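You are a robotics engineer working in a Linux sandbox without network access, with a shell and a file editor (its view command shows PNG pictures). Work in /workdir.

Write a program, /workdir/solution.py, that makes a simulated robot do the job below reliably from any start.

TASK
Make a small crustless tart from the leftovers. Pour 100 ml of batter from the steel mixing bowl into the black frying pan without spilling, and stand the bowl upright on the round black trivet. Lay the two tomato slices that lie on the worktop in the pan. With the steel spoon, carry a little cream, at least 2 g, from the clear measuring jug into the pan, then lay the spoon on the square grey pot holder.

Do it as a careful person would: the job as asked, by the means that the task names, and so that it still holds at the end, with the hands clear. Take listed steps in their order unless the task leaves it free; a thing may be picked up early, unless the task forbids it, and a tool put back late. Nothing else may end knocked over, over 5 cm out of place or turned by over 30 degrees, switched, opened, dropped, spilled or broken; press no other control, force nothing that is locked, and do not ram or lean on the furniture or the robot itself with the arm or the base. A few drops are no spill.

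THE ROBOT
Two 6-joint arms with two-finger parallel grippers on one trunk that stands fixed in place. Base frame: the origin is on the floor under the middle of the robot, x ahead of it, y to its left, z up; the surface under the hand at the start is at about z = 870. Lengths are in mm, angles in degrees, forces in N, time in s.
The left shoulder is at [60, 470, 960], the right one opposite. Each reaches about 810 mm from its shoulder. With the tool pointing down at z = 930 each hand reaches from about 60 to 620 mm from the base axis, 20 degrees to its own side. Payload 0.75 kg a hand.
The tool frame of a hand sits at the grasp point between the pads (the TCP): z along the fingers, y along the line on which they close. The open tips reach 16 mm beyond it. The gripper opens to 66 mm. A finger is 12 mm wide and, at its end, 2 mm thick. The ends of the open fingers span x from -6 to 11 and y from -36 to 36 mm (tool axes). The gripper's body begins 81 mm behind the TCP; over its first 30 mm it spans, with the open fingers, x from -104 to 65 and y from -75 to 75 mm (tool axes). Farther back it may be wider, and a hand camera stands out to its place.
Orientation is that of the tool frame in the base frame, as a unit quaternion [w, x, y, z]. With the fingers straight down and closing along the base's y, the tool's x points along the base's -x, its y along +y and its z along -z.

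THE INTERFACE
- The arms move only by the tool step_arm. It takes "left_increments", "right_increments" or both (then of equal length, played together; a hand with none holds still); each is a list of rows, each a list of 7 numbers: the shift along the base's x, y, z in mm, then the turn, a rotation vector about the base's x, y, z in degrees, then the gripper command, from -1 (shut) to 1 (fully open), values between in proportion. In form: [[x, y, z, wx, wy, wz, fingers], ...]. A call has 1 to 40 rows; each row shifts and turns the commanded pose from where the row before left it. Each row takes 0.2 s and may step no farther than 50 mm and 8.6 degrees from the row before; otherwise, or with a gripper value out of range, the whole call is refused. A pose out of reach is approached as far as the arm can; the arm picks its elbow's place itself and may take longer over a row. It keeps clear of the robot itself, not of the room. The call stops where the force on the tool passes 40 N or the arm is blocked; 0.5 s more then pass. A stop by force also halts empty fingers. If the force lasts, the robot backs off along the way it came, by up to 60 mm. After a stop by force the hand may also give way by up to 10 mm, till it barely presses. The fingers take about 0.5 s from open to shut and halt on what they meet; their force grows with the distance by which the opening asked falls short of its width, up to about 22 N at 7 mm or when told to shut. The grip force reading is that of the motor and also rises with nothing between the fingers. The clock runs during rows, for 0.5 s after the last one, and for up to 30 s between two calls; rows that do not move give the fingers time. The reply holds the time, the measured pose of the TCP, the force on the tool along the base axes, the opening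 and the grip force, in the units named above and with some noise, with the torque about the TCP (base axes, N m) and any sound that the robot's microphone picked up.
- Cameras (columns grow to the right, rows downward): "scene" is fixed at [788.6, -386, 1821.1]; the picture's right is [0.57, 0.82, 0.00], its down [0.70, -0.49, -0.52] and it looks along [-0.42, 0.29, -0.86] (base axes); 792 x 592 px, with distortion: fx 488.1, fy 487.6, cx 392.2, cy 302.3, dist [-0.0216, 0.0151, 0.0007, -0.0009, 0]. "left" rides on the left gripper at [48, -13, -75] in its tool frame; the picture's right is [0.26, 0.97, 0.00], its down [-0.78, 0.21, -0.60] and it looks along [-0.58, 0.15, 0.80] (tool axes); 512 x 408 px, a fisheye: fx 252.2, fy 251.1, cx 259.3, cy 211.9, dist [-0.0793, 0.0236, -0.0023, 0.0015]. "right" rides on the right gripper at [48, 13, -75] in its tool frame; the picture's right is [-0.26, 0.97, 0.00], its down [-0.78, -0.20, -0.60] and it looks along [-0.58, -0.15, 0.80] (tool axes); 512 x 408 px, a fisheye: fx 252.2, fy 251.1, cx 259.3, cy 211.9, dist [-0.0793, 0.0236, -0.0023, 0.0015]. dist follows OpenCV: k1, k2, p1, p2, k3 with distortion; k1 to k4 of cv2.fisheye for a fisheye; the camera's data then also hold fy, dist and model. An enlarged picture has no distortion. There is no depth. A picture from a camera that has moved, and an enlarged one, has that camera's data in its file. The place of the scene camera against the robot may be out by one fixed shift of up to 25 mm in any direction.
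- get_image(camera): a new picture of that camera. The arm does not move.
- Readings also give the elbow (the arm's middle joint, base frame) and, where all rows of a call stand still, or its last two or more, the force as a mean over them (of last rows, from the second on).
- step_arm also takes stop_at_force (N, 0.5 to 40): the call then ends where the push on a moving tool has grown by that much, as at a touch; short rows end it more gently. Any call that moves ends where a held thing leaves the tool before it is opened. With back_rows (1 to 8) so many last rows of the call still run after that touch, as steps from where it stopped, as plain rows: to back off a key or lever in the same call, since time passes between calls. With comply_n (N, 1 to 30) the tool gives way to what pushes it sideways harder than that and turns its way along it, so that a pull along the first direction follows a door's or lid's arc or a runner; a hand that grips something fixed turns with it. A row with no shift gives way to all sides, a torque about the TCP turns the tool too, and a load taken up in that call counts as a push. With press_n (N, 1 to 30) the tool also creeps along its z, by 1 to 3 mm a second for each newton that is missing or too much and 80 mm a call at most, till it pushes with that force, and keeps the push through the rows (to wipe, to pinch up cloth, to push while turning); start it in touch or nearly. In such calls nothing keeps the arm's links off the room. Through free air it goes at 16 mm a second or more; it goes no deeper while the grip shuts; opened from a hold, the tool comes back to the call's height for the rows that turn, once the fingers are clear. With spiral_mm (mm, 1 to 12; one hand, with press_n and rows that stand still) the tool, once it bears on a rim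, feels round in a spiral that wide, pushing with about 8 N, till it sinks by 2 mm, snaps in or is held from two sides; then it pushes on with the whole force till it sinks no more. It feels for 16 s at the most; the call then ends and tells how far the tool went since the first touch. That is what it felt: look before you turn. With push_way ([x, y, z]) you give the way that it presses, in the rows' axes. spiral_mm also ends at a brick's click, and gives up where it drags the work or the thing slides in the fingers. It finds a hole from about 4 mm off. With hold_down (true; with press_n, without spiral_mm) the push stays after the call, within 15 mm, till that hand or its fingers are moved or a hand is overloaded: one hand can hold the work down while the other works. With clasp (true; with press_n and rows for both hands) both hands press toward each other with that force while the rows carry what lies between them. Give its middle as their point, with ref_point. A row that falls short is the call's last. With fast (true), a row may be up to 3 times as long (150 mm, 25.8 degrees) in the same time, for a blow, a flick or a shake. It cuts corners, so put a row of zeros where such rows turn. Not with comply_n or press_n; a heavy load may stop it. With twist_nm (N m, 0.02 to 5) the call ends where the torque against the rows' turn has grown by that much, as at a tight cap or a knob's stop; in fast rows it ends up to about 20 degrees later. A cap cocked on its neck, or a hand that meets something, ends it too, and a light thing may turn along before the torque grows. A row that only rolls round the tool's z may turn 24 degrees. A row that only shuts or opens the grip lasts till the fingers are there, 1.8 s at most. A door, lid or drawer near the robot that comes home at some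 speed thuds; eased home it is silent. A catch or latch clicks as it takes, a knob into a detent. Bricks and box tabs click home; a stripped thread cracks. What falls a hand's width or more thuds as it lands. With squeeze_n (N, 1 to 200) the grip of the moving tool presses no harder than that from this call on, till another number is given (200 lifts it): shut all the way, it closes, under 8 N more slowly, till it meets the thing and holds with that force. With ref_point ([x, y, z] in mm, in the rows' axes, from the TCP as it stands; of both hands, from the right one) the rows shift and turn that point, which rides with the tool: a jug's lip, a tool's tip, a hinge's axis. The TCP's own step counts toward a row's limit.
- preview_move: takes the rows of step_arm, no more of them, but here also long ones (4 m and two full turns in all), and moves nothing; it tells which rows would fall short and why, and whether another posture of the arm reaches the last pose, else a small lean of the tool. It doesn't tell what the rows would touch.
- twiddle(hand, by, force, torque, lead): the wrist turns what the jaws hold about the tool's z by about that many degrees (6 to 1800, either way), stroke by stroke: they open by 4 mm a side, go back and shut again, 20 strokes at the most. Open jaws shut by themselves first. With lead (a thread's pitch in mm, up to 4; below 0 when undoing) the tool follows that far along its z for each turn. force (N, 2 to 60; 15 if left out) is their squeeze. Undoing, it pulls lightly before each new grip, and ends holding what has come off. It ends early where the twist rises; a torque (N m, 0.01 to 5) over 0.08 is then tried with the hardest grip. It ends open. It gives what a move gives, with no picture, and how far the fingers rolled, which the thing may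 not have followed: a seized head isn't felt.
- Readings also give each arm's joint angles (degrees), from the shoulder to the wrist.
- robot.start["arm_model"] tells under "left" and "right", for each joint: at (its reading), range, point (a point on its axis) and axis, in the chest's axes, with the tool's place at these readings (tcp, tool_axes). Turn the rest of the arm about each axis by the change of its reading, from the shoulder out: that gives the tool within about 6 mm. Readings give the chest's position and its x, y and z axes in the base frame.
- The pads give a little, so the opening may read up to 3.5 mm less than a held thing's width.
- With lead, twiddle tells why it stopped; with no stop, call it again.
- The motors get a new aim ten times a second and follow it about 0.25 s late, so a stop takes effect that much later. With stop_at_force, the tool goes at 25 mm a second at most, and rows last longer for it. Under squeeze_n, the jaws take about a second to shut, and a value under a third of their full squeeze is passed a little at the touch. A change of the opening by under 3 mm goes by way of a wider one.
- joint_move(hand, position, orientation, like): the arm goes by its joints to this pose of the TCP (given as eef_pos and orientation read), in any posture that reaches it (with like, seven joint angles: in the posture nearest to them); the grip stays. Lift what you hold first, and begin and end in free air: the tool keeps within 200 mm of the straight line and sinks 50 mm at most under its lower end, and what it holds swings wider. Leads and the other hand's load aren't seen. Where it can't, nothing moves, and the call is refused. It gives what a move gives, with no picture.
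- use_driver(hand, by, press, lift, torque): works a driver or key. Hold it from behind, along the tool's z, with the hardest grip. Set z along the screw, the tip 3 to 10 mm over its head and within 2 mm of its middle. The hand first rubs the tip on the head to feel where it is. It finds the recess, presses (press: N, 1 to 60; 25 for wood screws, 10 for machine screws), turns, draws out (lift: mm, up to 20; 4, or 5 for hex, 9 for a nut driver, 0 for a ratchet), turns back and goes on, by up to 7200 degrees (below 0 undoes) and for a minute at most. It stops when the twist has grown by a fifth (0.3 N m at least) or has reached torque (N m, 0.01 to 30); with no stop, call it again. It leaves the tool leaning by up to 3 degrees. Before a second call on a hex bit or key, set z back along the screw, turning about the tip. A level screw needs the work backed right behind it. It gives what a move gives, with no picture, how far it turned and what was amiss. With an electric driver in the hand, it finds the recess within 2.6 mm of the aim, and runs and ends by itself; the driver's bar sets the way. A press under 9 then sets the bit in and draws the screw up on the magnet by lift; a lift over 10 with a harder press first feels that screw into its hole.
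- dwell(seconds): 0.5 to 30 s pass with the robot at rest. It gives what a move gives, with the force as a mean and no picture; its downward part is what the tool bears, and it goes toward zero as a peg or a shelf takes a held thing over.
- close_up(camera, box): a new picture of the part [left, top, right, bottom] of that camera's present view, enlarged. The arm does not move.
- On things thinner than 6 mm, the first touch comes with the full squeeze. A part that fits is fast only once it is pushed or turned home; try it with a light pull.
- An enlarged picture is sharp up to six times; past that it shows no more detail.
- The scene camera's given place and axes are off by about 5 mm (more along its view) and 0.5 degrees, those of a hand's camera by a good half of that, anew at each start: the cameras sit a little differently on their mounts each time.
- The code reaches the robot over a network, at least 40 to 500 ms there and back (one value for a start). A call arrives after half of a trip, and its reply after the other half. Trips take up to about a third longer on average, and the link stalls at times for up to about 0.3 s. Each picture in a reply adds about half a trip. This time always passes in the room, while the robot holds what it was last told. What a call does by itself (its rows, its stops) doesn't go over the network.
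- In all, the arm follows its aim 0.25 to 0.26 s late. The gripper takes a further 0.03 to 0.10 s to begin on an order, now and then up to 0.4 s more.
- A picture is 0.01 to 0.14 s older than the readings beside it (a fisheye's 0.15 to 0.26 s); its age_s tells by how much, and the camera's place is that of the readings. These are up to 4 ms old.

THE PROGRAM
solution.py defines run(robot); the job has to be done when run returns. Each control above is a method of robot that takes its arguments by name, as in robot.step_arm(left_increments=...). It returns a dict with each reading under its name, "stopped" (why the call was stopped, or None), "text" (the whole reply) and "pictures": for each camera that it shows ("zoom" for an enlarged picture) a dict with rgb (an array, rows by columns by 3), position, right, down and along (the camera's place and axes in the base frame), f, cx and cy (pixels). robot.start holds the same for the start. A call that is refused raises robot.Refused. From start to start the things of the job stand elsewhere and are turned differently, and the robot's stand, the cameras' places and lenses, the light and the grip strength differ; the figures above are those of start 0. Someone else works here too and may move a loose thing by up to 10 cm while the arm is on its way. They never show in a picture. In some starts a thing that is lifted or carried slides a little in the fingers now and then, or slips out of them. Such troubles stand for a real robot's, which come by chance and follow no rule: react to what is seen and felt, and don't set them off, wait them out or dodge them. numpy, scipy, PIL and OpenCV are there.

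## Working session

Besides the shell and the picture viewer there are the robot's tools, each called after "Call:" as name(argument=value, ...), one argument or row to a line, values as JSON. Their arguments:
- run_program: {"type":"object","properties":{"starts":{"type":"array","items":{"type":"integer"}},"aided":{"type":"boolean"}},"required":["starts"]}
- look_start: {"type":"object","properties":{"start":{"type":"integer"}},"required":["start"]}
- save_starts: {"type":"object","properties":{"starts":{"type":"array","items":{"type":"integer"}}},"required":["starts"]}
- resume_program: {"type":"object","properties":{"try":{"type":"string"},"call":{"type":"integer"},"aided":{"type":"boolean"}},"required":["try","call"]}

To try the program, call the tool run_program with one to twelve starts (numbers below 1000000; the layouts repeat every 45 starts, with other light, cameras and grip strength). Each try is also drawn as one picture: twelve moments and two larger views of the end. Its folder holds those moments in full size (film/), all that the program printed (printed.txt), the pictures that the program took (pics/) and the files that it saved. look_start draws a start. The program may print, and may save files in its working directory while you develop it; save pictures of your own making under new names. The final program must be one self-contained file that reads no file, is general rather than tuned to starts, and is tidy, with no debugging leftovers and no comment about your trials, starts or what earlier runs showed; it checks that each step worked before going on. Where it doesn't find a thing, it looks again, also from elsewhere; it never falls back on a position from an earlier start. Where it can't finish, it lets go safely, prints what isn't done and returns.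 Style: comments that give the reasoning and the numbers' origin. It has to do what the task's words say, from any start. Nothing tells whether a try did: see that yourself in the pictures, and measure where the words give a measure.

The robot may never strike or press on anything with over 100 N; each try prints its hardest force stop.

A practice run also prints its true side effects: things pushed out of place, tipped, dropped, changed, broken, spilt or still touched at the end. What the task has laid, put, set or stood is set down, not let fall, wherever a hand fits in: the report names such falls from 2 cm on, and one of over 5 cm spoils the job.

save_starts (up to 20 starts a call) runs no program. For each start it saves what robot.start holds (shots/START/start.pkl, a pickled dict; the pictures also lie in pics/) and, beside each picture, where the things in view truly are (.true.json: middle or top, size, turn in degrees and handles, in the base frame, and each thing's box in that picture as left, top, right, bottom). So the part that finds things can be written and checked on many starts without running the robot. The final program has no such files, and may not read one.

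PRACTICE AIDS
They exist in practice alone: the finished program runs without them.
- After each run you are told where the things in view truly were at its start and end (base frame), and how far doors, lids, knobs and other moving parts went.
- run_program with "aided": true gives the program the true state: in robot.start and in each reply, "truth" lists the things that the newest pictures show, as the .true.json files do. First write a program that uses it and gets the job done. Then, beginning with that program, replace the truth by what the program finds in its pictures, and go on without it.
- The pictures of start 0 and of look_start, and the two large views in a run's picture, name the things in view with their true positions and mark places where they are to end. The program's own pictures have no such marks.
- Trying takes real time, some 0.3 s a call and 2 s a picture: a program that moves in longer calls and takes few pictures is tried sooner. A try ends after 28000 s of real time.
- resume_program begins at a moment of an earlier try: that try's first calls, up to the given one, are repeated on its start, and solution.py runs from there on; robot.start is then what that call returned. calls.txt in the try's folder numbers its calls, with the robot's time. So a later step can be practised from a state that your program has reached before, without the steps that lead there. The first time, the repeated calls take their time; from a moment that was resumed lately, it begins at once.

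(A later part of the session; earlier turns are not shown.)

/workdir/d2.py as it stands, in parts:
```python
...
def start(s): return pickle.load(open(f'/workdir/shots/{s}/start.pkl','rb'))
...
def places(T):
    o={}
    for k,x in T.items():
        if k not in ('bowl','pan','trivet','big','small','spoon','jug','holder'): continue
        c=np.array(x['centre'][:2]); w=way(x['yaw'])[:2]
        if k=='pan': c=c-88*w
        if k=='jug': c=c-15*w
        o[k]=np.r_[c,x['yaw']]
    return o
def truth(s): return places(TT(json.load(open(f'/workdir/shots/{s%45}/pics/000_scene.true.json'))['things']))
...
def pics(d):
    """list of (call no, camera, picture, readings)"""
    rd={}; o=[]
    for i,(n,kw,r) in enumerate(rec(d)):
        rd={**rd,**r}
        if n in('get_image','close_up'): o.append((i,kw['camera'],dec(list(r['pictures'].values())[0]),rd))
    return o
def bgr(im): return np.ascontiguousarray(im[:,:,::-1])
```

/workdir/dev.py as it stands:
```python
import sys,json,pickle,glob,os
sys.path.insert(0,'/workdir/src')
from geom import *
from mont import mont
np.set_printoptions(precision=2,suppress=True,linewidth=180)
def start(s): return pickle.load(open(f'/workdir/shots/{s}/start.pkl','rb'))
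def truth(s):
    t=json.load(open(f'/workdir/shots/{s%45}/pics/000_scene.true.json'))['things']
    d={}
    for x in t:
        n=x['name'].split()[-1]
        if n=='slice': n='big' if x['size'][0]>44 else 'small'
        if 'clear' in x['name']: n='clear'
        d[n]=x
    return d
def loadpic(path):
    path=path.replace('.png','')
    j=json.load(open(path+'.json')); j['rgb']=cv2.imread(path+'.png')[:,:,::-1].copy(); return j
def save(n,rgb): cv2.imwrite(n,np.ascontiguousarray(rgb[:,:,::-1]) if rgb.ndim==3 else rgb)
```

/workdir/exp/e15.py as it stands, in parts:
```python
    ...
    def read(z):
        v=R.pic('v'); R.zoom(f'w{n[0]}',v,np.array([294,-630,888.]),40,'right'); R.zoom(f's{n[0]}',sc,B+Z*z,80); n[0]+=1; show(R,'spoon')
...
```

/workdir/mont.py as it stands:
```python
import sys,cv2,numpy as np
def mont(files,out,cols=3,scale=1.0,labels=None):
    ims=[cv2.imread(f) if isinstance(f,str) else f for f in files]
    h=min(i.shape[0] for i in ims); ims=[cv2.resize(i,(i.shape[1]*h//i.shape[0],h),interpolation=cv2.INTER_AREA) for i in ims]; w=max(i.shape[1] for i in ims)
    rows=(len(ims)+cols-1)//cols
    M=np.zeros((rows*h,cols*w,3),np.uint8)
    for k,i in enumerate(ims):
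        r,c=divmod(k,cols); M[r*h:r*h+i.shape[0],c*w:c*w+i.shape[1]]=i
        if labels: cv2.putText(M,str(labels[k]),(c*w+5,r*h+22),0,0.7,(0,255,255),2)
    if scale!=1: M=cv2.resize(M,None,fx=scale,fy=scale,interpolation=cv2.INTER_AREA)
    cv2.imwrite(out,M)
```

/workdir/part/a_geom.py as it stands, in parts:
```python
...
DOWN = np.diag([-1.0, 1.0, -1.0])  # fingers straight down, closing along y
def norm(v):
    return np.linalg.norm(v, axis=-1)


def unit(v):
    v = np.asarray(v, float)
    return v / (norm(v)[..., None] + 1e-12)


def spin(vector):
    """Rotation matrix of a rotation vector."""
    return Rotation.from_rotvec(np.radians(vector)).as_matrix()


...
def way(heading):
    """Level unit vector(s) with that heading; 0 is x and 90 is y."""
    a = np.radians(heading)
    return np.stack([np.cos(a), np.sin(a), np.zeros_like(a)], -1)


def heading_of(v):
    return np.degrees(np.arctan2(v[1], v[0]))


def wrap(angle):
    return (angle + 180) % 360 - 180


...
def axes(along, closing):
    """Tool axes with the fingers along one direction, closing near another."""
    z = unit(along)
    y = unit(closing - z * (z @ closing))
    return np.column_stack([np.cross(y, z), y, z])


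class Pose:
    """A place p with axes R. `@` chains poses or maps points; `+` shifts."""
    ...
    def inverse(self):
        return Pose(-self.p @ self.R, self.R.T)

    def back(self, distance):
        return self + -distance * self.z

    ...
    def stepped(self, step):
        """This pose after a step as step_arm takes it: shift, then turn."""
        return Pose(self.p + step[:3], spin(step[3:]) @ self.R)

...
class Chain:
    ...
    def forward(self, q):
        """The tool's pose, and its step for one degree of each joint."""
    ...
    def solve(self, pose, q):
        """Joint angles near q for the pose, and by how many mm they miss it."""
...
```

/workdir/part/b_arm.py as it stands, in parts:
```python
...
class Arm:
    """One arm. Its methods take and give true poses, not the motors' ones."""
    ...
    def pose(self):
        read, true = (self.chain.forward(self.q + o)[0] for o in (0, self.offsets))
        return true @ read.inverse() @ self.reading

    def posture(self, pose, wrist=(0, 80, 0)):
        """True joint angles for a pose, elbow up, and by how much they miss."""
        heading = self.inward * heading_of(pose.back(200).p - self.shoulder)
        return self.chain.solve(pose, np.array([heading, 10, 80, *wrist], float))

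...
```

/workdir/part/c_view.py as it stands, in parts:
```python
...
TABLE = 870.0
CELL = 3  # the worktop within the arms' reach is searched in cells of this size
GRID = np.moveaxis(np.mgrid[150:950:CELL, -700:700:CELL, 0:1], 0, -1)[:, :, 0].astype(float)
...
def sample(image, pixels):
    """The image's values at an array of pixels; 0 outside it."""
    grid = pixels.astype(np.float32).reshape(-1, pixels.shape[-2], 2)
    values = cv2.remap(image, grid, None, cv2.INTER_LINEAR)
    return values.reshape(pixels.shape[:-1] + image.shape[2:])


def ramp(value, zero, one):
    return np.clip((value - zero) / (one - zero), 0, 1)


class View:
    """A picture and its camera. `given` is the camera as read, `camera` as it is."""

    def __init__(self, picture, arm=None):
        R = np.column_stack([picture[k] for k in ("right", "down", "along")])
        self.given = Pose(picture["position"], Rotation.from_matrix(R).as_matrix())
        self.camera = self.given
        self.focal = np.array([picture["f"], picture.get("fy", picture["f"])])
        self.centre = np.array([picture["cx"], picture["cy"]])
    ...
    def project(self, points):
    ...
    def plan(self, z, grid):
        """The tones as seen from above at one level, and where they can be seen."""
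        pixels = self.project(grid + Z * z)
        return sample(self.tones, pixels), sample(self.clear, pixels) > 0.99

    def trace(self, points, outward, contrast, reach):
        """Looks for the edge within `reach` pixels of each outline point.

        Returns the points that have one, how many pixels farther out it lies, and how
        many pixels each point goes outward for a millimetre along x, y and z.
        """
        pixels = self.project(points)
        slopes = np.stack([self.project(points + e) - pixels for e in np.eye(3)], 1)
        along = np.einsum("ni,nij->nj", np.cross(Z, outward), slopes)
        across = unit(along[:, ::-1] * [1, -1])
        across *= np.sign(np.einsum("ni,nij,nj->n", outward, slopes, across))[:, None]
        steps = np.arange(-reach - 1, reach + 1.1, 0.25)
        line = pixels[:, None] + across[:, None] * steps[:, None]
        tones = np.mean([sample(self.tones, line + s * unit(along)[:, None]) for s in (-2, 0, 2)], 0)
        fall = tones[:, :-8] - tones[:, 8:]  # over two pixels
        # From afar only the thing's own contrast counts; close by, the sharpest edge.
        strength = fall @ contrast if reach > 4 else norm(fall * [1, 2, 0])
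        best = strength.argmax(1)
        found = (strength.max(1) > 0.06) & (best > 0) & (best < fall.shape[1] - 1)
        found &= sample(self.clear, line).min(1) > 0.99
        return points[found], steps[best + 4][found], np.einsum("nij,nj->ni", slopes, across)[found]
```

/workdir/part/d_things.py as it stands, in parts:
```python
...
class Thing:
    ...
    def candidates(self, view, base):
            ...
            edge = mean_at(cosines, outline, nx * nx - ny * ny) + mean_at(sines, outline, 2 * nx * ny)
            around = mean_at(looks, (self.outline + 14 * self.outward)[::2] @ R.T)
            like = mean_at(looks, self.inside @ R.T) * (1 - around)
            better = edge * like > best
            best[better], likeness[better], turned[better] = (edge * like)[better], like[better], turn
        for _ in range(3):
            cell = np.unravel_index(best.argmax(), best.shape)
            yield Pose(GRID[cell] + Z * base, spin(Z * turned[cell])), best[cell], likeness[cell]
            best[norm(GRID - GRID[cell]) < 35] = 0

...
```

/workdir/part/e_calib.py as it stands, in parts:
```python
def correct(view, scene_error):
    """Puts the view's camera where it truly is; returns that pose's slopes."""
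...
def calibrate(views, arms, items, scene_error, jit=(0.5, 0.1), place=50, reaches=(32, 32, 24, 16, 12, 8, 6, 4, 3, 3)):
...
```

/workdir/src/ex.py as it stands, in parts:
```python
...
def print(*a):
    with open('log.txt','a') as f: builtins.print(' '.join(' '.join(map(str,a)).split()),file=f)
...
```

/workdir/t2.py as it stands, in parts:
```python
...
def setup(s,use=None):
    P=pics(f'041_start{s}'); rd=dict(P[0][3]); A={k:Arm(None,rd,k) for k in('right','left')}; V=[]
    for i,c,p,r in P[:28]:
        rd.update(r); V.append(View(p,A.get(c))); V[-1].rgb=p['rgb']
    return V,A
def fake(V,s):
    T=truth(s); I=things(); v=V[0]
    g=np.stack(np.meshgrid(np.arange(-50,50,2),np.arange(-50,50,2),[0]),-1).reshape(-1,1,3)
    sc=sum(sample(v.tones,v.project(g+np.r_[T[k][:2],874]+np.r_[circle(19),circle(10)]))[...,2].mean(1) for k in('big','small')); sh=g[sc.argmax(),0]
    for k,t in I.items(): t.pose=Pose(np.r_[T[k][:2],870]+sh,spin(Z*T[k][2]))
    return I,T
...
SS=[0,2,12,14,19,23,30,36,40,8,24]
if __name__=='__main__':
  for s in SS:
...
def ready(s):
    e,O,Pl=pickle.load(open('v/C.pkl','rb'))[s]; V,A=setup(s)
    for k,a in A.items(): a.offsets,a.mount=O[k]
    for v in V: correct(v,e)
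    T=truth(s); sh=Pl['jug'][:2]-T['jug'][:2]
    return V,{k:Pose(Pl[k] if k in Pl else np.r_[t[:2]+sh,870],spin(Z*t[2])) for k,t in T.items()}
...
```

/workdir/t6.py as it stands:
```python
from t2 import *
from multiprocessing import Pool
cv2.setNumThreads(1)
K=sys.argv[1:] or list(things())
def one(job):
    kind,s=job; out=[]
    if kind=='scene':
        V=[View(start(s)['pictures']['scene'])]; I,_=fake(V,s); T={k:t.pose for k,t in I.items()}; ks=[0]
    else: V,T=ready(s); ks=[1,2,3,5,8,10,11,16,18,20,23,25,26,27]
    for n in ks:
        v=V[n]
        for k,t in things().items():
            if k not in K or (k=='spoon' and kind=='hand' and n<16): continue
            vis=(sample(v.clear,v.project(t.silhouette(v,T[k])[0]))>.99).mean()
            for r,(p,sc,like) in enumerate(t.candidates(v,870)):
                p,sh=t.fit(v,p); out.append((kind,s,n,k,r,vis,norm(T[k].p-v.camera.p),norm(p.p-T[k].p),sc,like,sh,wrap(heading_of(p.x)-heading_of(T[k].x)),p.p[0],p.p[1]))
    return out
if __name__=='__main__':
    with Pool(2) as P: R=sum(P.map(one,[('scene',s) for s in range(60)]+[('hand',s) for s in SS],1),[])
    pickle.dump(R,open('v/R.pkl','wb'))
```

```bash
cd /workdir && sed -i "s/        if k=='jug': c=c-15\*w/&\n        if k=='holder': c=c-13.5*np.array([-w[1],w[0]])/" d2.py && sed -i 's/best\[norm(GRID - GRID\[cell\]) < 35\] = 0/best[norm(GRID - GRID[cell]) < 20 + self.outline[:, 0].max() \/ 2] = 0/' part/d_things.py && cat > t7.py <<'EOF'
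import pickle,numpy as np,sys
np.set_printoptions(precision=2,suppress=True,linewidth=200)
R=pickle.load(open('v/R.pkl','rb'))
for kind in('scene','hand'):
  for k in dict.fromkeys(r[3] for r in R):
    A=np.array([r[1:3]+r[4:] for r in R if r[0]==kind and r[3]==k]).reshape(-1,3,12); good=A[...,5]<20
    vis=(A[:,0,3]>.7)&((A[:,0,4]<550)|(kind=='scene')); t=A[vis][good[vis]]; f=A[~good]
    pc=lambda a,q:np.percentile(a,q); pr=lambda a:a[...,6]*a[...,8]; win=good[np.arange(len(A)),pr(A).argmax(1)]
    print(kind,k,'n',vis.sum(),'win',win[vis].sum(),'err',pc(t[:,5],[50,100]),'T',pc(pr(t),[0,10,50]),'sh',pc(t[:,8],[0,50]),'F',pc(pr(f),[98,100]),'worstT',[tuple(map(int,x[:2])) for x in t[pr(t).argsort()[:3]]],'topF',[tuple(map(int,x[[0,1,10,11]])) for x in f[pr(f).argsort()[::-1][:4]]])
EOF
OMP_NUM_THREADS=1 python t6.py bowl pan trivet jug holder spoon; python t7.py
```

```text
scene bowl n 60 win 60 err [ 4.26 13.33] T [0.23 0.3  0.45] sh [0.4  0.65] F [0.07 0.1 ] worstT [(14, 0), (55, 0), (37, 0)] topF [(10, 0, 513, -97), (14, 0, 517, 51), (57, 0, 528, -110), (7, 0, 527, -76)]
scene pan n 60 win 60 err [4.16 9.87] T [0.16 0.31 0.55] sh [0.34 0.86] F [0.08 0.09] worstT [(11, 0), (56, 0), (43, 0)] topF [(18, 0, 806, 179), (2, 0, 804, 182), (35, 0, 806, 190), (16, 0, 819, 168)]
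scene trivet n 60 win 60 err [ 5.36 16.16] T [0.15 0.2  0.27] sh [0.35 0.53] F [0.05 0.05] worstT [(7, 0), (11, 0), (19, 0)] topF [(41, 0, 812, 440), (59, 0, 754, 498), (28, 0, 760, 506), (26, 0, 748, 458)]
scene jug n 60 win 60 err [ 5.95 14.66] T [0.37 0.47 0.59] sh [0.67 0.86] F [0.19 0.22] worstT [(12, 0), (15, 0), (43, 0)] topF [(35, 0, 334, -331), (55, 0, 340, -333), (19, 0, 472, -406), (58, 0, 359, -351)]
scene holder n 60 win 56 err [ 7.83 17.68] T [0.12 0.3  0.48] sh [0.42 0.69] F [0.13 0.55] worstT [(48, 0), (12, 0), (18, 0)] topF [(11, 0, 306, 526), (56, 0, 281, 548), (51, 0, 469, 269), (48, 0, 427, -616)]
scene spoon n 60 win 56 err [ 3.4  12.15] T [0.1  0.15 0.23] sh [0.34 0.5 ] F [0.18 0.19] worstT [(39, 0), (15, 0), (10, 0)] topF [(25, 0, 632, -440), (31, 0, 638, -421), (16, 0, 648, -437), (51, 0, 710, -430)]
hand bowl n 7 win 7 err [0.61 1.02] T [0.26 0.26 0.31] sh [0.64 0.66] F [0.07 0.12] worstT [(24, 8), (19, 8), (40, 8)] topF [(40, 2, 740, 122), (19, 2, 780, 89), (36, 2, 774, 83), (14, 2, 710, 118)]
hand pan n 37 win 37 err [1.05 2.45] T [0.16 0.17 0.3 ] sh [0.56 0.72] F [0.12 0.14] worstT [(0, 25), (8, 25), (30, 25)] topF [(12, 11, 784, 165), (30, 11, 790, 161), (23, 11, 790, 155), (0, 11, 789, 158)]
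hand trivet n 25 win 25 err [1.29 4.64] T [0.06 0.13 0.21] sh [0.24 0.48] F [0.04 0.06] worstT [(12, 8), (0, 8), (24, 8)] topF [(23, 8, 730, -317), (30, 27, 845, 550), (2, 27, 861, 541), (2, 8, 620, -359)]
hand jug n 48 win 47 err [0.83 3.15] T [0.   0.17 0.44] sh [0.53 0.92] F [0.16 0.32] worstT [(30, 27), (0, 27), (2, 27)] topF [(40, 3, 412, -216), (36, 8, 422, -359), (40, 1, 400, -245), (36, 1, 421, -347)]
hand holder n 10 win 10 err [4.43 7.7 ] T [0.24 0.28 0.4 ] sh [0.46 0.57] F [0.11 0.15] worstT [(24, 23), (8, 23), (19, 23)] topF [(36, 20, 572, 195), (19, 20, 575, 200), (40, 20, 522, 258), (24, 20, 573, 203)]
hand spoon n 40 win 34 err [ 1.46 15.92] T [0.07 0.09 0.21] sh [0.28 0.5 ] F [0.13 0.14] worstT [(8, 25), (19, 25), (24, 25)] topF [(40, 20, 573, 151), (0, 16, 203, -5), (36, 20, 225, -579), (12, 26, 807, -41)]
```

```bash
cd /workdir && python -c "
from d2 import *
print(truth(11)['holder'])
N=['009_start30/r1','009_start30/r4','009_start30/h4','039_start30/h0','039_start30/h2','039_start30/h3','039_start30/h4','039_start30/h5','039_start30/hl','040_start30/e0','040_start30/j1','040_start30/j3','040_start30/a0','040_start30/b0','040_start30/c0','040_start30/r1']
mont([f'runs/{n}.png' for n in N],'v/a.png',4,.92,[n[12:] for n in N])"
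```

```text
[ 309.8  496.5 -179. ]
```

View /workdir/v/a.png

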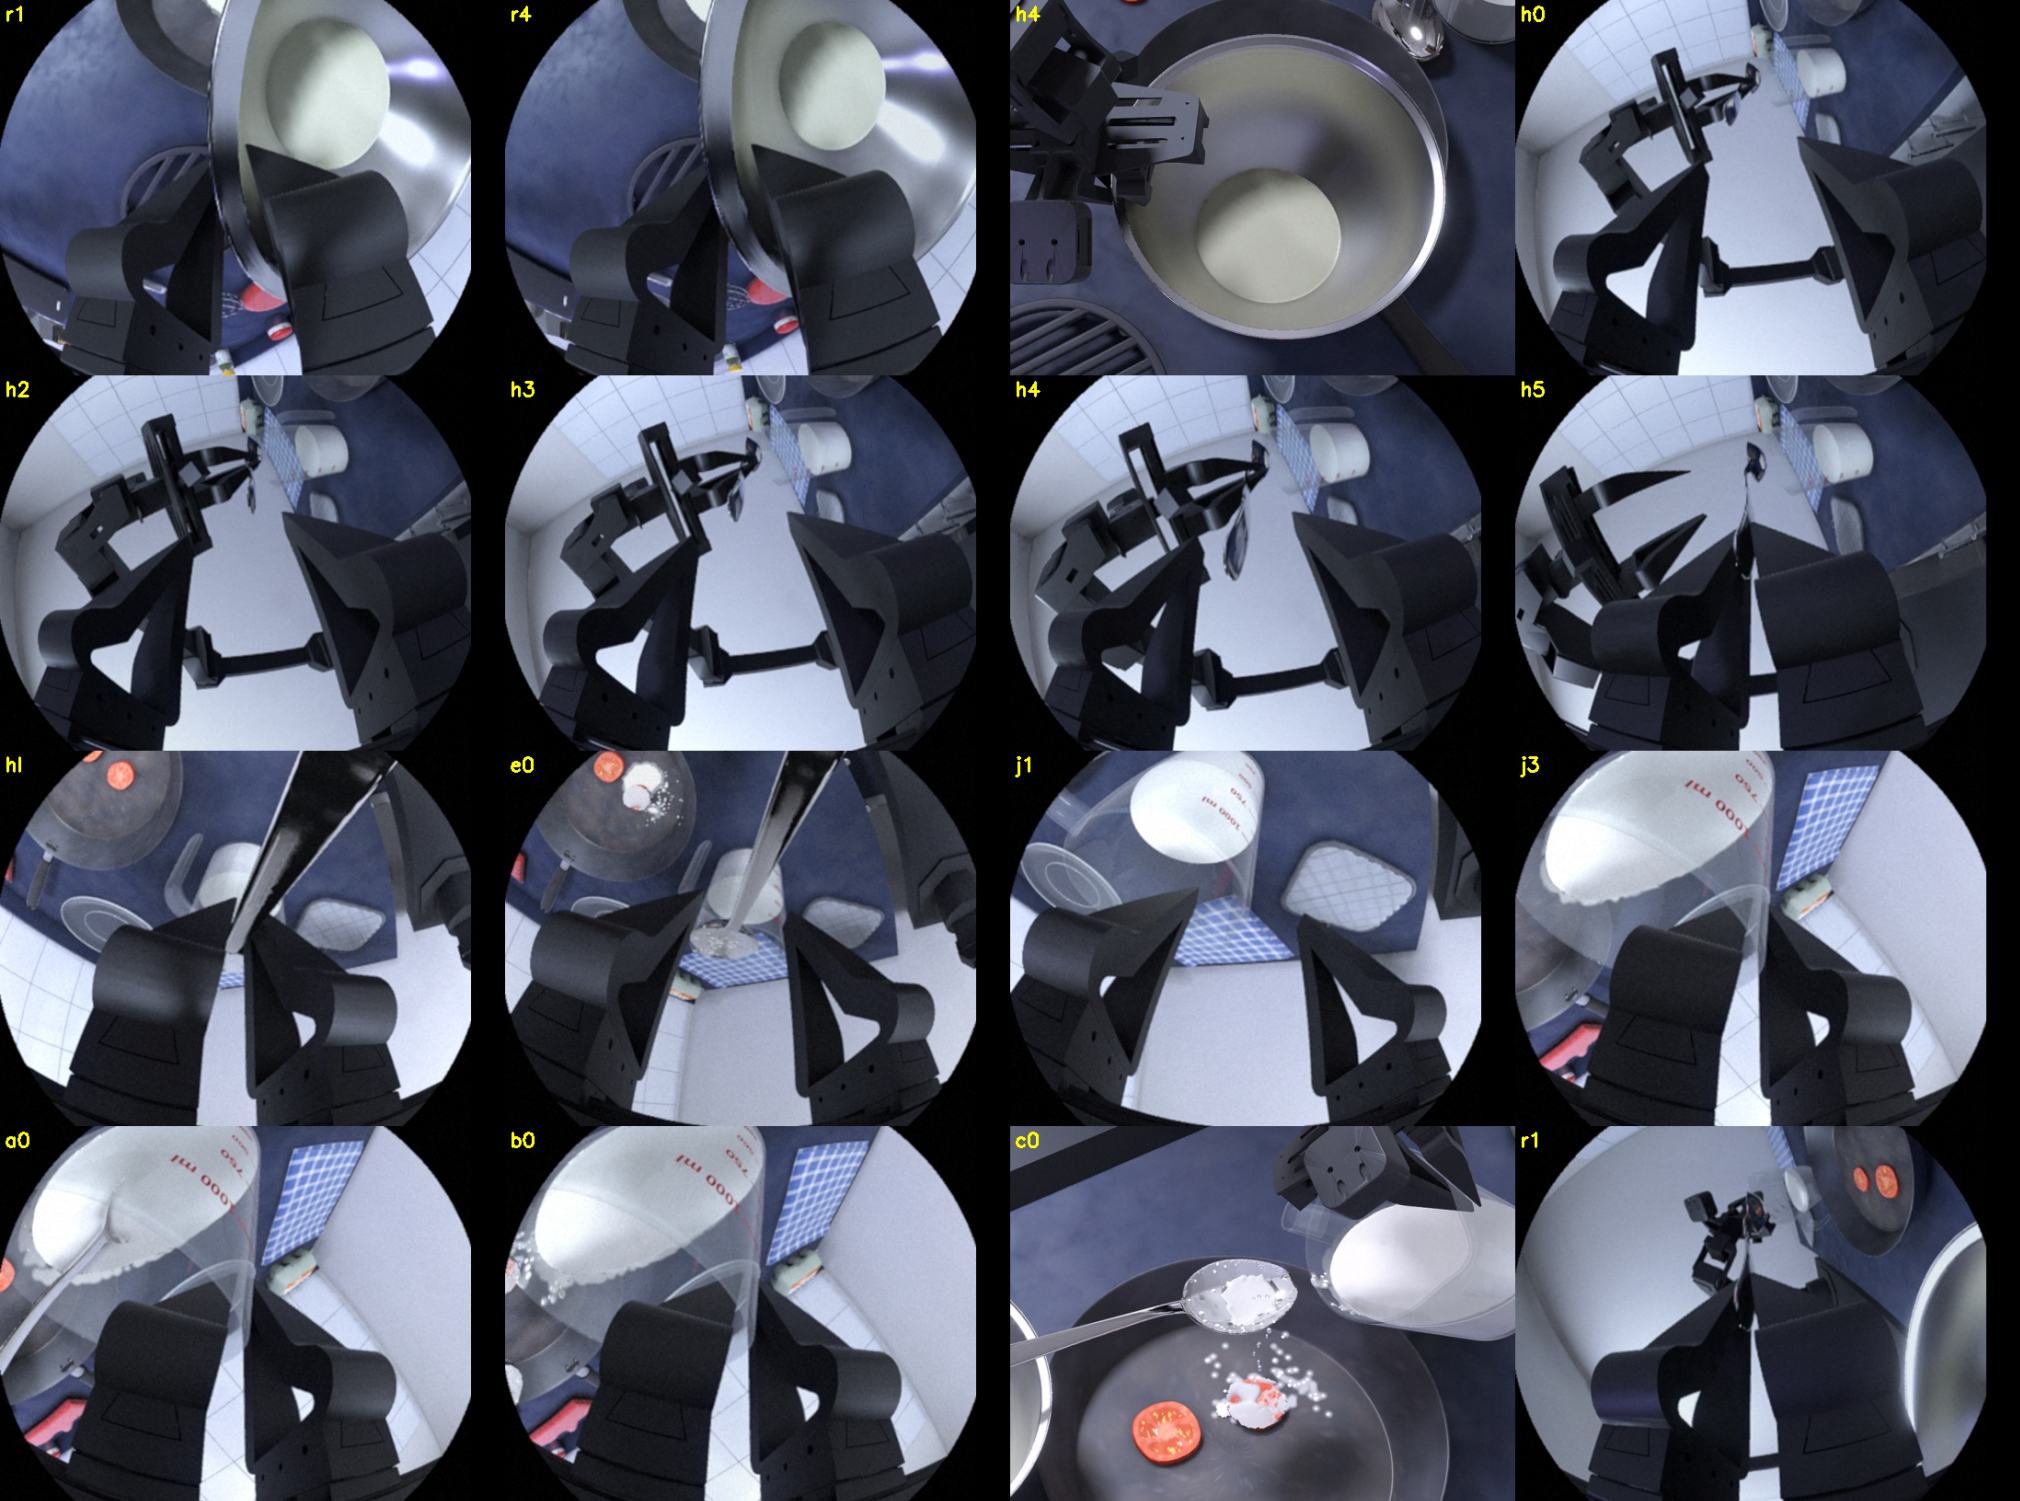

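```bash
cd /workdir && cat > t8.py <<'EOF'
from t2 import *
G=spin(-Y*40)@DOWN; FLAT=axes(spin(-Y*7.5)@X,-Z); HOLD=np.array([-132.,0,-15])
H=Pose((340,120,1070),spin(Z*40)@spin(Y*15))
def err(a,pose,w,ref,pt):
    q,_=a.posture(pose,w); return a.chain.forward(q-a.offsets+ref)[0]@(pose.inverse()@pt)-pt
sets={'6+6':(0,2,3,5,8,10,11,17,18,20,23,25,26),'4+4':(0,3,5,8,10,18,20,23,25),'6+6+flip':(0,2,3,5,8,10,11,15,17,18,20,23,25,26),'side':(0,3,4,5,6,10,11,18,19,20,21,25,26),'all':range(28)}
E={k:[] for k in sets}
for s in SS:
    V,A=setup(s); I,T=fake(V,s); I.pop('spoon'); I.pop('holder'); e=np.zeros(6)
    for k,t in I.items(): t.pose=Pose(np.r_[T[k][:2],870])
    calibrate(V[1:],list(A.values()),list(I.values()),e,place=.7); ref={k:a.offsets for k,a in A.items()}
    for n,u in sets.items():
        I,T=fake(V,s); I.pop('spoon'); I.pop('holder'); e=np.zeros(6)
        for a in A.values(): a.offsets=np.zeros(6); a.mount=np.zeros(6)
        calibrate([V[k] for k in u],list(A.values()),list(I.values()),e)
        d=(err(A['left'],H@Pose(R=G),(0,80,0),ref['left'],H@HOLD)-err(A['right'],H@Pose(HOLD,FLAT),(75,-55,-155),ref['right'],H@HOLD))@H.R
        S=Pose((430,-20,1000),spin(Z*82)@spin(Y*25)@FLAT)
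        E[n].append(np.r_[d,err(A['right'],S,(-90,-45,-20),ref['right'],S.back(-250).p)+np.r_[I['jug'].pose.p[:2]-T['jug'][:2],0]])
for n in E: e=np.array(E[n]); print(n,'mean',e.mean(0),'sd',e.std(0),'max',abs(e).max(0))
EOF
python t8.py
```

```text
6+6 mean [-0.6  1.5 -0.4 -0.   0.8 -0. ] sd [1.2 1.5 1.6 2.8 1.  1.3] max [2.9 3.3 3.1 5.5 1.8 3. ]
4+4 mean [-0.1  1.9  0.1 -2.6  0.3 -0.5] sd [1.3 1.6 2.1 2.5 1.2 1.5] max [2.4 4.1 4.5 7.  2.  3.7]
6+6+flip mean [-0.7  1.5 -0.7  0.9  0.5  0.5] sd [1.3 1.4 1.3 1.3 1.2 0.8] max [2.9 3.3 3.2 3.6 2.  2.1]
side mean [-0.6  1.3 -0.3 -0.3  0.6 -0.3] sd [1.7 1.5 0.7 2.2 1.2 0.7] max [3.6 3.6 1.6 4.6 1.8 1.6]
all mean [-0.7  0.9  0.1  0.5  0.5 -0.4] sd [1.5 1.2 0.2 1.  1.1 0.6] max [3.6 3.1 0.3 1.7 2.  1.2]
```

```bash
cd /workdir
python - <<'EOF'
s=open('part/c_view.py').read()
s+='''
    def support(self, points, tangents):
        """How well the picture's edges run along these bits of line, from -1 to 1."""
        pixels = self.project(points)
        u, v = np.moveaxis(unit(self.project(points + tangents) - pixels), -1, 0)
        edges = sample(edge_field(self.tones, self.clear, 0.015, 1.2)[0], pixels)
        return edges[..., 0] * (u * u - v * v) - edges[..., 1] * 2 * u * v
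'''
s=s.replace('''class View:''','''def edge_field(tones, clear, faint, blur):
    """Edge normals at twice their angle, so that light-dark equals dark-light; and strengths."""
    a, b = np.gradient(tones * np.float32([1, 2, 0]), axis=(0, 1)) * cv2.erode(clear, None)[..., None]
    power = (a * a + b * b).sum(2)
    field = np.dstack([(a * a - b * b).sum(2), (2 * a * b).sum(2)]) / (power + faint ** 2)[..., None]
    return cv2.GaussianBlur(field, (0, 0), blur), np.sqrt(power)


class View:''')
open('part/c_view.py','w').write(s)
EOF
cat > part/d_things.py <<'EOF'


def robust_solve(slopes, miss, noise, spread, state=0):
    """Least squares that ignores outliers and keeps the state within its spread."""
    change = np.zeros(len(spread))
    for _ in range(10):
        weighted = slopes.T / (noise ** 2 + (miss - slopes @ change) ** 2)
        change = np.linalg.solve(weighted @ slopes + np.diag(spread ** -2.0),
                                 weighted @ miss - state / spread ** 2)
    return change


# ---------------------------------------------------------------------------
# The things, and how they are found
# ---------------------------------------------------------------------------

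class Thing:
    """A thing's shape and looks; `pose` is where it stands, once that is known.

    `outline` goes round the thing's top, anticlockwise; on the camera's side the
    visible edge lies `skirt` lower. `looks` rates tones from 0 to 1, and must hold on
    each of the `patches`. `contrast` is how the tones fall across the outline.
    `least` is the score from which a match counts, `slack` how unsure the size is.
    """

    def __init__(self, name, outline, patches, looks, contrast, least,
                 skirt=0, turns=(0,), slack=0.1):
        self.name, self.outline, self.patches, self.looks = name, outline, patches, looks
        self.contrast, self.least = np.array(contrast), least
        self.skirt, self.turns, self.slack = skirt, turns, slack
        self.tangents = unit(np.roll(outline, -1, 0) - np.roll(outline, 1, 0))
        self.outward = unit(np.cross(self.tangents, Z))
        self.radius, self.height = outline[:, 1].max(), outline[:, 2].mean()
        self.pose = None

    def trace(self, view, pose, reach):
        """View.trace for the outline; also the slopes for x, y and size, and the share in view."""
        points, outward = pose @ self.outline, self.outward @ pose.R.T
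        near = ((view.camera.p - points) * outward).sum(1) > 0
        points = points - np.outer(near * self.skirt, Z)
        shown = sample(view.clear, view.project(points)).mean()
        points, miss, gain = view.trace(points, outward, self.contrast, reach)
        growing = (gain * unit((points - pose.p) * [1, 1, 0])).sum(1)
        return points, miss, gain, growing, shown

    def candidates(self, views, base, allowed):
        """The few best matches of edges and looks in the views, merged as seen from above."""
        level = base + self.height
        merged, total = 0, 0
        for view in views:
            tones, clear = view.plan(level, GRID)
            field, strength = edge_field(tones, clear.astype(np.float32), 0.03, 0.7)
            looks = self.looks(*np.moveaxis(tones, 2, 0), cv2.blur(strength, (7, 7)))
            sight = view.camera.p - GRID - Z * level
            weight = clear * abs(sight[..., 2]) / norm(sight) ** 2  # near and steep is best
            merged, total = merged + weight * np.stack([looks, *np.moveaxis(field, 2, 0)]), total + weight
        pad, (rows, columns) = 55, total.shape
        looks, cosines, sines, seen = (np.pad(np.float32(image), pad)
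                                       for image in (*merged / (total + 1e-12), total > 0))

        def mean_at(image, points, weights=1):
            cells = np.round(points[:, :2] / CELL).astype(int) + pad
            weights = np.broadcast_to(np.float32(weights) / len(cells), len(cells))
            return sum(w * image[i:i + rows, j:j + columns] for (i, j), w in zip(cells, weights))

        best, turned = np.zeros((2, rows, columns))
        for turn in self.turns:
            R = spin(Z * turn).T
            outline, (nx, ny, _) = self.outline @ R, (self.outward @ R).T
            score = mean_at(cosines, outline, nx * nx - ny * ny) + mean_at(sines, outline, 2 * nx * ny)
            score *= np.min([mean_at(looks, patch @ R) for patch in self.patches], 0)
            score *= 1 - mean_at(looks, (self.outline + 14 * self.outward)[::2] @ R)
            score *= allowed / np.maximum(mean_at(seen, outline[::3]), 0.5) ** 1.5
            turned[score > best] = turn
            best = np.maximum(best, score)
        for _ in range(3):
            cell = np.unravel_index(best.argmax(), best.shape)
            yield Pose(GRID[cell] + Z * base, spin(Z * turned[cell])), best[cell]
            best[norm(GRID - GRID[cell]) < 20 + self.radius / 2] = 0

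    def fit(self, views, pose):
        """Lays the outline on the edges: its pose, its growth and the share that lies on one."""
        spread = np.array([3, 3, self.slack, 2 if len(self.turns) > 1 else 1e-6])
        for reach in (6, 4, 4):
            points, miss, gain, growing, shown = zip(*(self.trace(v, pose, reach) for v in views))
            points, miss, gain, growing = map(np.concatenate, (points, miss, gain, growing))
            turning = np.radians(np.cross(points - pose.p, gain)[:, 2])
            slopes = np.column_stack([gain[:, :2], growing, turning])
            x, y, growth, turn = change = robust_solve(slopes, miss, 1.0, spread)
            pose = pose.stepped(np.array([x, y, 0, 0, 0, turn]))
        on_edge = (np.abs(miss - slopes @ change) < 1.2).sum() / len(self.outline)
        return pose, growth, on_edge / max(sum(shown), 0.3)

    def find(self, views, allowed, base=TABLE):
        """Looks for the thing in the allowed cells and notes its pose if it is there."""
        found, best = None, self.least
        for pose, score in self.candidates(views, base, allowed):
            pose, growth, on_edge = self.fit(views, pose)
            if score * on_edge > best:
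                found, best = (pose, growth), score * on_edge
        if found:
            self.pose = found[0]
            if self.slack > 1:
                self.outline = self.outline + found[1] * self.outward
        self.score = best
        return bool(found)

    def track(self, views, pose, pivot, spread):
        """Its pose near this one, within a spread about a pivot in its own axes; and the score."""
        random = np.random.default_rng(0)
        trials = random.normal(size=(3000, 6))
        for shrink in (0.3, 0.15, 0.07, 0):
            steps = trials * spread
            turns = np.swapaxes(spin(steps[:, 3:]), 1, 2)
            points = pose @ ((self.outline - pivot) @ turns + pivot + steps[:, None, :3])
            tangents = self.tangents @ turns @ pose.R.T
            scores = sum(view.support(points, tangents).mean(1) for view in views)
            order = np.argsort(0.01 * (trials ** 2).sum(1) - scores)[:30]
            trials = np.repeat(trials[order], 30, 0) + shrink * random.normal(size=(900, 6))
        step = steps[order[0]]
        return pose @ (Pose().turned(step[3:], pivot) + step[:3]), scores[order[0]]


def circle(radius, z=0, count=None):
    count = count or max(24, int(0.7 * radius))
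    return radius * way(np.linspace(0, 360, count, endpoint=False)) + Z * z


def rounded_square(half, z):
    points = circle(1, count=48)
    return half * points / (np.abs(points) ** 5).sum(1, keepdims=True) ** 0.2 + Z * z


def spoon_outline():
    """As it lies: x runs from the handle's end to the tip, and the handle is arched."""
    x = np.r_[-131, -128, -122:50:15, 54, 58, 66:126:10, 126, 131, 134]
    half = np.interp(x, [-131, -128, -122, -80, 35, 54], [2, 6, 8.5, 8.5, 4, 5])
    half = np.where(x > 54, 29 * np.sqrt(np.maximum(1 - ((x - 94) / 40.5) ** 2, 0)), half)
    side = np.column_stack([x, -half, np.interp(x, [-131, 20, 54, 134], [2, 21, 14, 15])])
    return np.vstack([side, side[::-1] * [1, -1, 1]])


# Looks, against the blue worktop. Anything colourless is warmer than it by 0.25 or
# more; only what is truly red gets past 0.3 in red; `busy` is the strength of edges.

def bright(light, warm, red, busy):
    return ramp(warm, 0.1, 0.25) * ramp(light, 0.1, 0.4) * ramp(red, 0.3, 0.2)


def black(light, warm, red, busy):
    return ramp(warm, 0.08, 0.2) * ramp(light, 0.5, 0.25) * ramp(red, 0.3, 0.2)


def ribbed(light, warm, red, busy):
    return ramp(busy, 0.04, 0.1) * ramp(light, 0.5, 0.25)


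def tomato(light, warm, red, busy):
    return ramp(red, 0.15, 0.35)


def white(light, warm, red, busy):
    return ramp(light, 0.4, 0.7) * ramp(red, 0.3, 0.2)


def grey(light, warm, red, busy):
    return ramp(warm, 0.1, 0.2) * ramp(light, 0.1, 0.3) * ramp(red, 0.3, 0.2)


def steel(light, warm, red, busy):
    return ramp(warm, 0.12, 0.27) * ramp(busy, 0.03, 0.08) * ramp(red, 0.3, 0.2)


def things():
    rings = lambda *radii: [np.vstack([circle(r, count=20) for r in radii])]
    sl = lambda: Thing("slice", circle(22.7, 6.4), rings(8, 16), tomato, (0, 0, 1), 0.25, skirt=4, slack=3)
    return dict(bowl=Thing("bowl", circle(110.4, 104.6), rings(50, 80, 105), bright, (0.5, 0.5, 0), 0.14),
                pan=Thing("pan", circle(139.9, 48.5), rings(124, 132), black, (-0.3, 1, 0), 0.14),
                trivet=Thing("trivet", circle(89.7, 15.6), rings(40, 65), ribbed, (0, 1, 0), 0.08),
                big=sl(), small=sl(),
                jug=Thing("jug", circle(52.2, 67.6), rings(27, 44), white, (0.5, 0, 0), 0.25, skirt=63),
                holder=Thing("holder", rounded_square(81, 8), rings(35, 65), grey, (0.3, 1, 0), 0.16, turns=range(0, 90, 10)),
                spoon=Thing("spoon", spoon_outline(), [np.outer(range(-110, 50, 10), X), circle(17, count=12) + 94 * X], steel, (0.1, 1, 0), 0.1, turns=range(0, 360, 3)))


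def jug_handle(views, jug):
    """The heading of the jug's clear handle, from the edges of its bar and of the spout."""
    lines = [np.linspace((r, y, 45), (r, y, 125), 10) for r in (90, 100) for y in (-9, 9)]
    lines += [np.linspace((64, y, 140), (95, y, 140), 6) for y in (-10, 10)]
    lines += [np.linspace((56, 23 * s, 145), (68, 5 * s, 145), 4) for s in (-1, 1)]
    tangents = np.vstack([unit(np.gradient(line, axis=0)) for line in lines])
    headings = np.arange(0, 360, 2)
    turns = np.swapaxes(spin(np.outer(headings, Z)), 1, 2)
    scores = sum(view.support(jug.p + np.vstack(lines) @ turns, tangents @ turns).mean(1) for view in views)
    rival = scores[np.abs(wrap(headings - headings[scores.argmax()])) > 25].max()
    return headings[scores.argmax()], scores.max(), rival
EOF
cat > t6.py <<'EOF'
from t2 import *
from multiprocessing import Pool
cv2.setNumThreads(1)
def one(job):
    kind,s=job; out=[]
    if kind=='scene':
        V=[View(start(s)['pictures']['scene'])]; I,_=fake(V,s); T={k:t.pose for k,t in I.items()}; sets=[V]
    else:
        V,T=ready(s); sets=[[V[k] for k in (0,3,4,5,6,10,11,18,19,20,21,23,25)]]
        h=jug_handle(sets[0],T['jug']); h2=jug_handle([V[0],V[23]],T['jug']); print(s,round(wrap(h[0]-heading_of(T['jug'].x))),np.round(h[1:],2).tolist(),round(wrap(h2[0]-heading_of(T['jug'].x))),np.round(h2[1:],2).tolist())
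    for U in sets:
        free=np.ones(GRID.shape[:2],bool)
        for k,t in things().items():
            ok=t.find(U,free); sc=t.score; e=min(norm(t.pose.p-T[n].p) for n in (('big','small') if t.name=='slice' else (k,))) if ok else 999
            if ok: free&=norm((GRID-t.pose.p)[...,:2])>t.radius
            t.least=0.001; t.find(U,free&(norm((GRID-T[k].p)[...,:2])>60)&(norm((GRID-T['small'].p)[...,:2])>40)&(norm((GRID-T['big'].p)[...,:2])>40))
            out.append((kind,k,s,e,sc,t.score))
    return out
if __name__=='__main__':
    with Pool(2) as P: R=sum(P.map(one,[('scene',s) for s in range(60)]+[('hand',s) for s in SS],1),[])
    np.set_printoptions(precision=2)
    for kind in('scene','hand'):
        for k in things():
            A=np.array([r[2:] for r in R if r[:2]==(kind,k)]); g=A[:,1]<35
            print(kind,k,'bad',A[~g][:,:3].round(2).tolist(),'err',np.percentile(A[g,1],[50,100]),'T',np.percentile(A[g,2],[0,10,50]),'F',np.percentile(A[:,3],[50,90,100]))
EOF
time OMP_NUM_THREADS=1 python t6.py
```

```text
2 0 [2.02, 0.84] 14 [0.5, 0.31]
14 1 [1.28, 0.96] 1 [0.43, 0.43]
23 1 [2.06, 0.65] 1 [0.68, 0.39]
36 0 [1.43, 0.68] -38 [0.39, 0.3]
8 0 [1.91, 0.49] 0 [0.42, 0.32]
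0 0 [1.98, 0.53] -2 [0.37, 0.21]
12 0 [1.9, 0.74] 20 [0.32, 0.19]
19 0 [1.39, 0.97] -36 [0.44, 0.33]
30 0 [2.16, 0.53] 0 [0.4, 0.31]
40 0 [1.6, 0.67] -46 [0.39, 0.34]
24 0 [1.79, 0.79] 2 [0.31, 0.26]
scene bowl bad [] err [ 4.61 13.33] T [0.24 0.3  0.47] F [0.04 0.06 0.09]
scene pan bad [] err [4.15 9.83] T [0.15 0.34 0.57] F [0.07 0.11 0.14]
scene trivet bad [] err [ 5.41 16.18] T [0.16 0.2  0.27] F [0.04 0.06 0.07]
scene big bad [] err [1.11 5.03] T [0.86 0.93 0.95] F [0.18 0.43 0.65]
scene small bad [] err [1.15 3.31] T [0.26 0.83 0.93] F [0.19 0.31 0.52]
scene jug bad [] err [ 5.94 14.54] T [0.36 0.5  0.59] F [0.07 0.1  0.14]
scene holder bad [[2.0, 999.0, 0.16], [15.0, 1073.19, 0.34], [18.0, 999.0, 0.16], [48.0, 1083.61, 0.18]] err [ 7.84 24.02] T [0.17 0.36 0.49] F [0.12 0.17 0.22]
scene spoon bad [[10.0, 114.93, 0.14], [15.0, 999.0, 0.1], [19.0, 777.9, 0.12], [39.0, 294.96, 0.15]] err [3.2  9.24] T [0.12 0.15 0.24] F [0.1  0.15 0.16]
hand bowl bad [] err [0.23 0.62] T [0.36 0.41 0.46] F [0.03 0.04 0.05]
hand pan bad [] err [0.35 0.54] T [0.35 0.45 0.5 ] F [0.06 0.07 0.07]
hand trivet bad [] err [0.36 0.55] T [0.25 0.26 0.27] F [0.03 0.04 0.05]
hand big bad [] err [0.36 0.57] T [0.82 0.82 0.84] F [0.08 0.1  0.11]
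hand small bad [] err [0.31 0.78] T [0.5  0.72 0.77] F [0.09 0.1  0.11]
hand jug bad [] err [0.38 0.68] T [0.48 0.49 0.55] F [0.06 0.09 0.1 ]
hand holder bad [] err [ 2.63 10.83] T [0.28 0.35 0.39] F [0.06 0.15 0.16]
hand spoon bad [[0.0, 999.0, 0.1], [2.0, 999.0, 0.1], [12.0, 999.0, 0.1], [8.0, 999.0, 0.1]] err [1.67 3.77] T [0.1  0.11 0.13] F [0.04 0.08 0.09]
real	2m11.088s
user	4m8.470s
sys	0m3.878s
```

```bash
cd /workdir && sed -i 's|weight = clear \* abs(sight\[..., 2\]) / norm(sight) \*\* 2  # near and steep is best|weight = clear * (300 * sight[..., 2] / norm(sight) ** 2) ** 4  # near and steep is best|' part/d_things.py && cat > t9.py <<'EOF'
from t2 import *
np.set_printoptions(precision=2); ims=[]
reach=(np.minimum(norm(GRID-[60,470,0]),norm(GRID-[60,-470,0]))<800)
for s in SS:
    V,T=ready(s); t=things()['spoon']; o=[]
    for U in ([V[k] for k in (0,3,4,5,6,10,11,18,19,20,21,23,25)],[V[0],V[27]],[V[0]]):
        for m in (norm((GRID-T['spoon'].p)[...,:2])<20,reach&(norm((GRID-T['spoon'].p)[...,:2])>20)):
            p,sc=next(t.candidates(U,870,m)); p,_,sh=t.fit(U,p)
            sup=max(v.support(p@t.outline,t.tangents@p.R.T).mean() for v in U)
            o.append(np.array([sc,sh,sup]))
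    print(s,*o)
EOF
python t9.py
```

```text
0 [0.33 0.38 0.64] [0.29 0.19 0.44] [0.33 0.5  0.62] [0.27 0.3  0.48] [0.51 0.6  0.67] [0.38 0.52 0.49]
2 [0.35 0.36 0.57] [0.33 0.23 0.13] [0.37 0.44 0.57] [0.28 0.31 0.47] [0.33 0.38 0.51] [0.26 0.4  0.44]
12 [0.32 0.31 0.59] [0.28 0.22 0.27] [0.32 0.48 0.57] [0.29 0.21 0.29] [0.53 0.58 0.6 ] [0.31 0.4  0.44]
14 [0.39 0.46 0.7 ] [0.29 0.45 0.69] [0.65 0.53 0.71] [0.35 0.34 0.57] [0.44 0.7  0.71] [0.26 0.52 0.51]
19 [0.35 0.44 0.69] [0.24 0.37 0.59] [0.34 0.46 0.59] [0.31 0.41 0.22] [0.32 0.5  0.57] [0.31 0.41 0.22]
23 [0.47 0.44 0.74] [0.31 0.4  0.71] [0.62 0.68 0.74] [0.38 0.68 0.73] [0.72 0.78 0.73] [0.39 0.42 0.58]
30 [0.36 0.38 0.65] [0.23 0.34 0.52] [0.38 0.5  0.65] [0.27 0.49 0.49] [0.59 0.58 0.68] [0.38 0.52 0.5 ]
36 [0.33 0.44 0.71] [0.25 0.4  0.63] [0.34 0.45 0.53] [0.34 0.42 0.49] [0.34 0.4  0.57] [0.28 0.34 0.45]
40 [0.35 0.4  0.67] [0.24 0.37 0.51] [0.38 0.44 0.57] [0.34 0.47 0.34] [0.46 0.5  0.58] [0.34 0.47 0.34]
8 [0.32 0.36 0.61] [0.22 0.2  0.45] [0.37 0.41 0.62] [0.28 0.31 0.48] [0.46 0.54 0.55] [0.25 0.42 0.39]
24 [0.35 0.41 0.72] [0.26 0.35 0.59] [0.26 0.46 0.65] [0.2  0.32 0.58] [0.35 0.4  0.5 ] [0.23 0.32 0.42]
```

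```bash
cd /workdir && cat >> part/d_things.py <<'EOF'


# Low down, where the batter lies, the bowl is a cone: this wide at this height,
# and widening by so much for each mm. The pool's radius so tells its volume.
POOL_RADIUS, POOL_HEIGHT, POOL_FLARE = 55.0, 11.2, 1.07


def gauge_batter(view, bowl, pose):
    """Fits rim and pool of the held bowl: its pose and its batter in ml, or None."""
    rays = circle(1, count=180)

    def outlines(state):
        now = pose.stepped(np.r_[state[:5], 0])
        rise = -(rays @ now.R[2]) / now.R[2, 2]  # of the level batter in a leaning bowl
        height = POOL_HEIGHT + (state[5] - POOL_RADIUS) / POOL_FLARE
        pool = (state[5] / (1 - POOL_FLARE * rise))[:, None] * (rays + np.outer(rise, Z)) + Z * height
        return now @ np.vstack([bowl.radius * rays + Z * bowl.height, pool])

    # The bowl can swing and sag about the fingers, but hardly leave them.
    grip, pose = view.arm.pose.p, pose
    random, spread = np.random.default_rng(0), np.array([3, 3, 4, 3, 3, 6])
    trials = random.normal(size=(3000, 6))
    tangents = np.tile(np.cross(Z, rays), (2, 1))[::3]
    def state_of(trial):
        state = trial * spread + [0, 0, 0, 0, 0, 60]
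        state[:3] += pose.turned(np.r_[state[3:5], 0], grip).p - pose.p
        return state
    for shrink in (0.4, 0.2, 0.1, 0.05, 0):
        points = np.array([outlines(state_of(t))[::3] for t in trials])
        scores = view.support(points, tangents).mean(1)
        order = np.argsort(0.003 * (trials ** 2).sum(1) - scores)[:30]
        trials = np.repeat(trials[order], 30, 0) + shrink * random.normal(size=(900, 6))
    state = state_of(trials[0])
    for reach in (4, 4, 3, 3):
        points = outlines(state)
        found, miss, gain = view.trace(points, np.vstack([rays, rays]), None, reach)
        slopes = np.column_stack([((outlines(state + 0.1 * e) - points)[found] * gain).sum(1) / 0.1 for e in np.eye(6)])
        change = robust_solve(slopes, miss, 0.7, spread)
        state = state + change
    on_edge = np.zeros(len(points))
    on_edge[found] = np.abs(miss - slopes @ change) < 1.2
    return pose.stepped(np.r_[state[:5], 0]), np.pi * state[5] ** 3 / (3 * POOL_FLARE), state, on_edge.reshape(2, -1).mean(1), points
EOF
python - <<'EOF'
s=open('part/c_view.py').read()
s=s.replace("return points[found], steps","return found, steps").replace("Returns the points that have one","Returns which points have one")
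open('part/c_view.py','w').write(s)
s=open('part/d_things.py').read()
s=s.replace("""        points, miss, gain = view.trace(points, outward, self.contrast, reach)
""","""        found, miss, gain = view.trace(points, outward, self.contrast, reach)
        points = points[found]
""")
open('part/d_things.py','w').write(s)
EOF
cat > t10.py <<'EOF'
from t2 import *
from dev import loadpic
np.set_printoptions(precision=2); ims=[]
def oldview(f):
    j=loadpic('runs/'+f); rd=dict(start(30)); sd=j['side']; a=Arm(None,rd,sd); e,O,_=pickle.load(open('v/C.pkl','rb'))[30]; a.offsets,a.mount=O[sd]
    rd[sd+'_joint angles']=np.insert(j['q'],2,0); rd[sd+'_eef_pos']=j['tcp']; rd[sd+'_orientation']=np.roll(Rotation.from_matrix(j['R']).as_quat(),1); rd[sd+'_gripper_width']=j['w']
    v=View(j,a if j.get('model')=='fisheye' else None); correct(v,e); v.rgb=j['rgb']; return v,a,j
def dots(v,P,im=None,c=(0,255,0)):
    im=bgr(v.rgb) if im is None else im
    for u in v.project(P):
        if abs(u).max()<2000: cv2.circle(im,(int(u[0]*16),int(u[1]*16)),10,c,-1,8,4)
    return im
if __name__=='__main__':
  for k in range(1,8):
    v,a,j=oldview(f'009_start30/r{k}'); l=np.radians(17); z=-Z*np.cos(l)-X*np.sin(l); g=Pose(Z*105+X*104+z*30,axes(z,-X)); t0=time.time()
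    p,ml,st,on,P=gauge_batter(v,things()['bowl'],a.pose@g.inverse()); print(k,round(ml,1),st,on,'tilt',np.degrees(p.z[:2]),j['truth']['bowl']['tilt'],p@[0,0,52.5],j['truth']['bowl']['centre'],round(time.time()-t0,1)); ims.append(dots(v,P[::2]))
  mont(ims[:6],'v/a.png',3)
EOF
python t10.py
```

```text
1 183518.8 [ 8.67  0.93  6.36 -5.04 -7.43 57.24] [0.   0.25] tilt [-7.22  5.15] 2 [ 593.23  -93.18 1020.88] [583.0, -100.0, 1021.0] 0.6
2 171458.3 [ 9.75 -1.52  7.43 -4.64 -9.41 55.95] [0.01 0.08] tilt [-9.38  5.17] 2 [ 594.6   -97.44 1023.89] [583.0, -99.0, 1026.0] 0.5
3 152075.7 [10.01  3.48  8.32 -1.07 -9.27 53.76] [0.03 0.11] tilt [-9.43  1.78] 2 [ 596.94  -98.66 1025.91] [586.0, -103.0, 1027.0] 0.5
4 135706.0 [ 7.28  3.89  2.14 -9.8  -8.11 51.76] [0.   0.23] tilt [-8.37 10.46] 3 [ 595.05  -92.15 1022.36] [584.0, -102.0, 1030.0] 0.6
5 146525.0 [12.81  8.49  3.33 -0.35 -9.52 53.1 ] [0.04 0.08] tilt [-9.43  1.57] 2 [ 600.35  -98.68 1023.02] [586.0, -106.0, 1028.0] 0.6
6 147883.3 [ 1.1   2.15 -4.7  -6.2  -4.51 53.26] [0.   0.15] tilt [-4.76  7.63] 1 [ 592.14 -100.23 1018.29] [585.0, -106.0, 1033.0] 0.5
7 169754.9 [ 1.21 -0.38 -3.47 -1.24 -4.09 55.77] [0.02 0.05] tilt [-4.59  2.88] 2 [ 593.32 -110.41 1023.22] [584.0, -108.0, 1037.0] 0.5
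```

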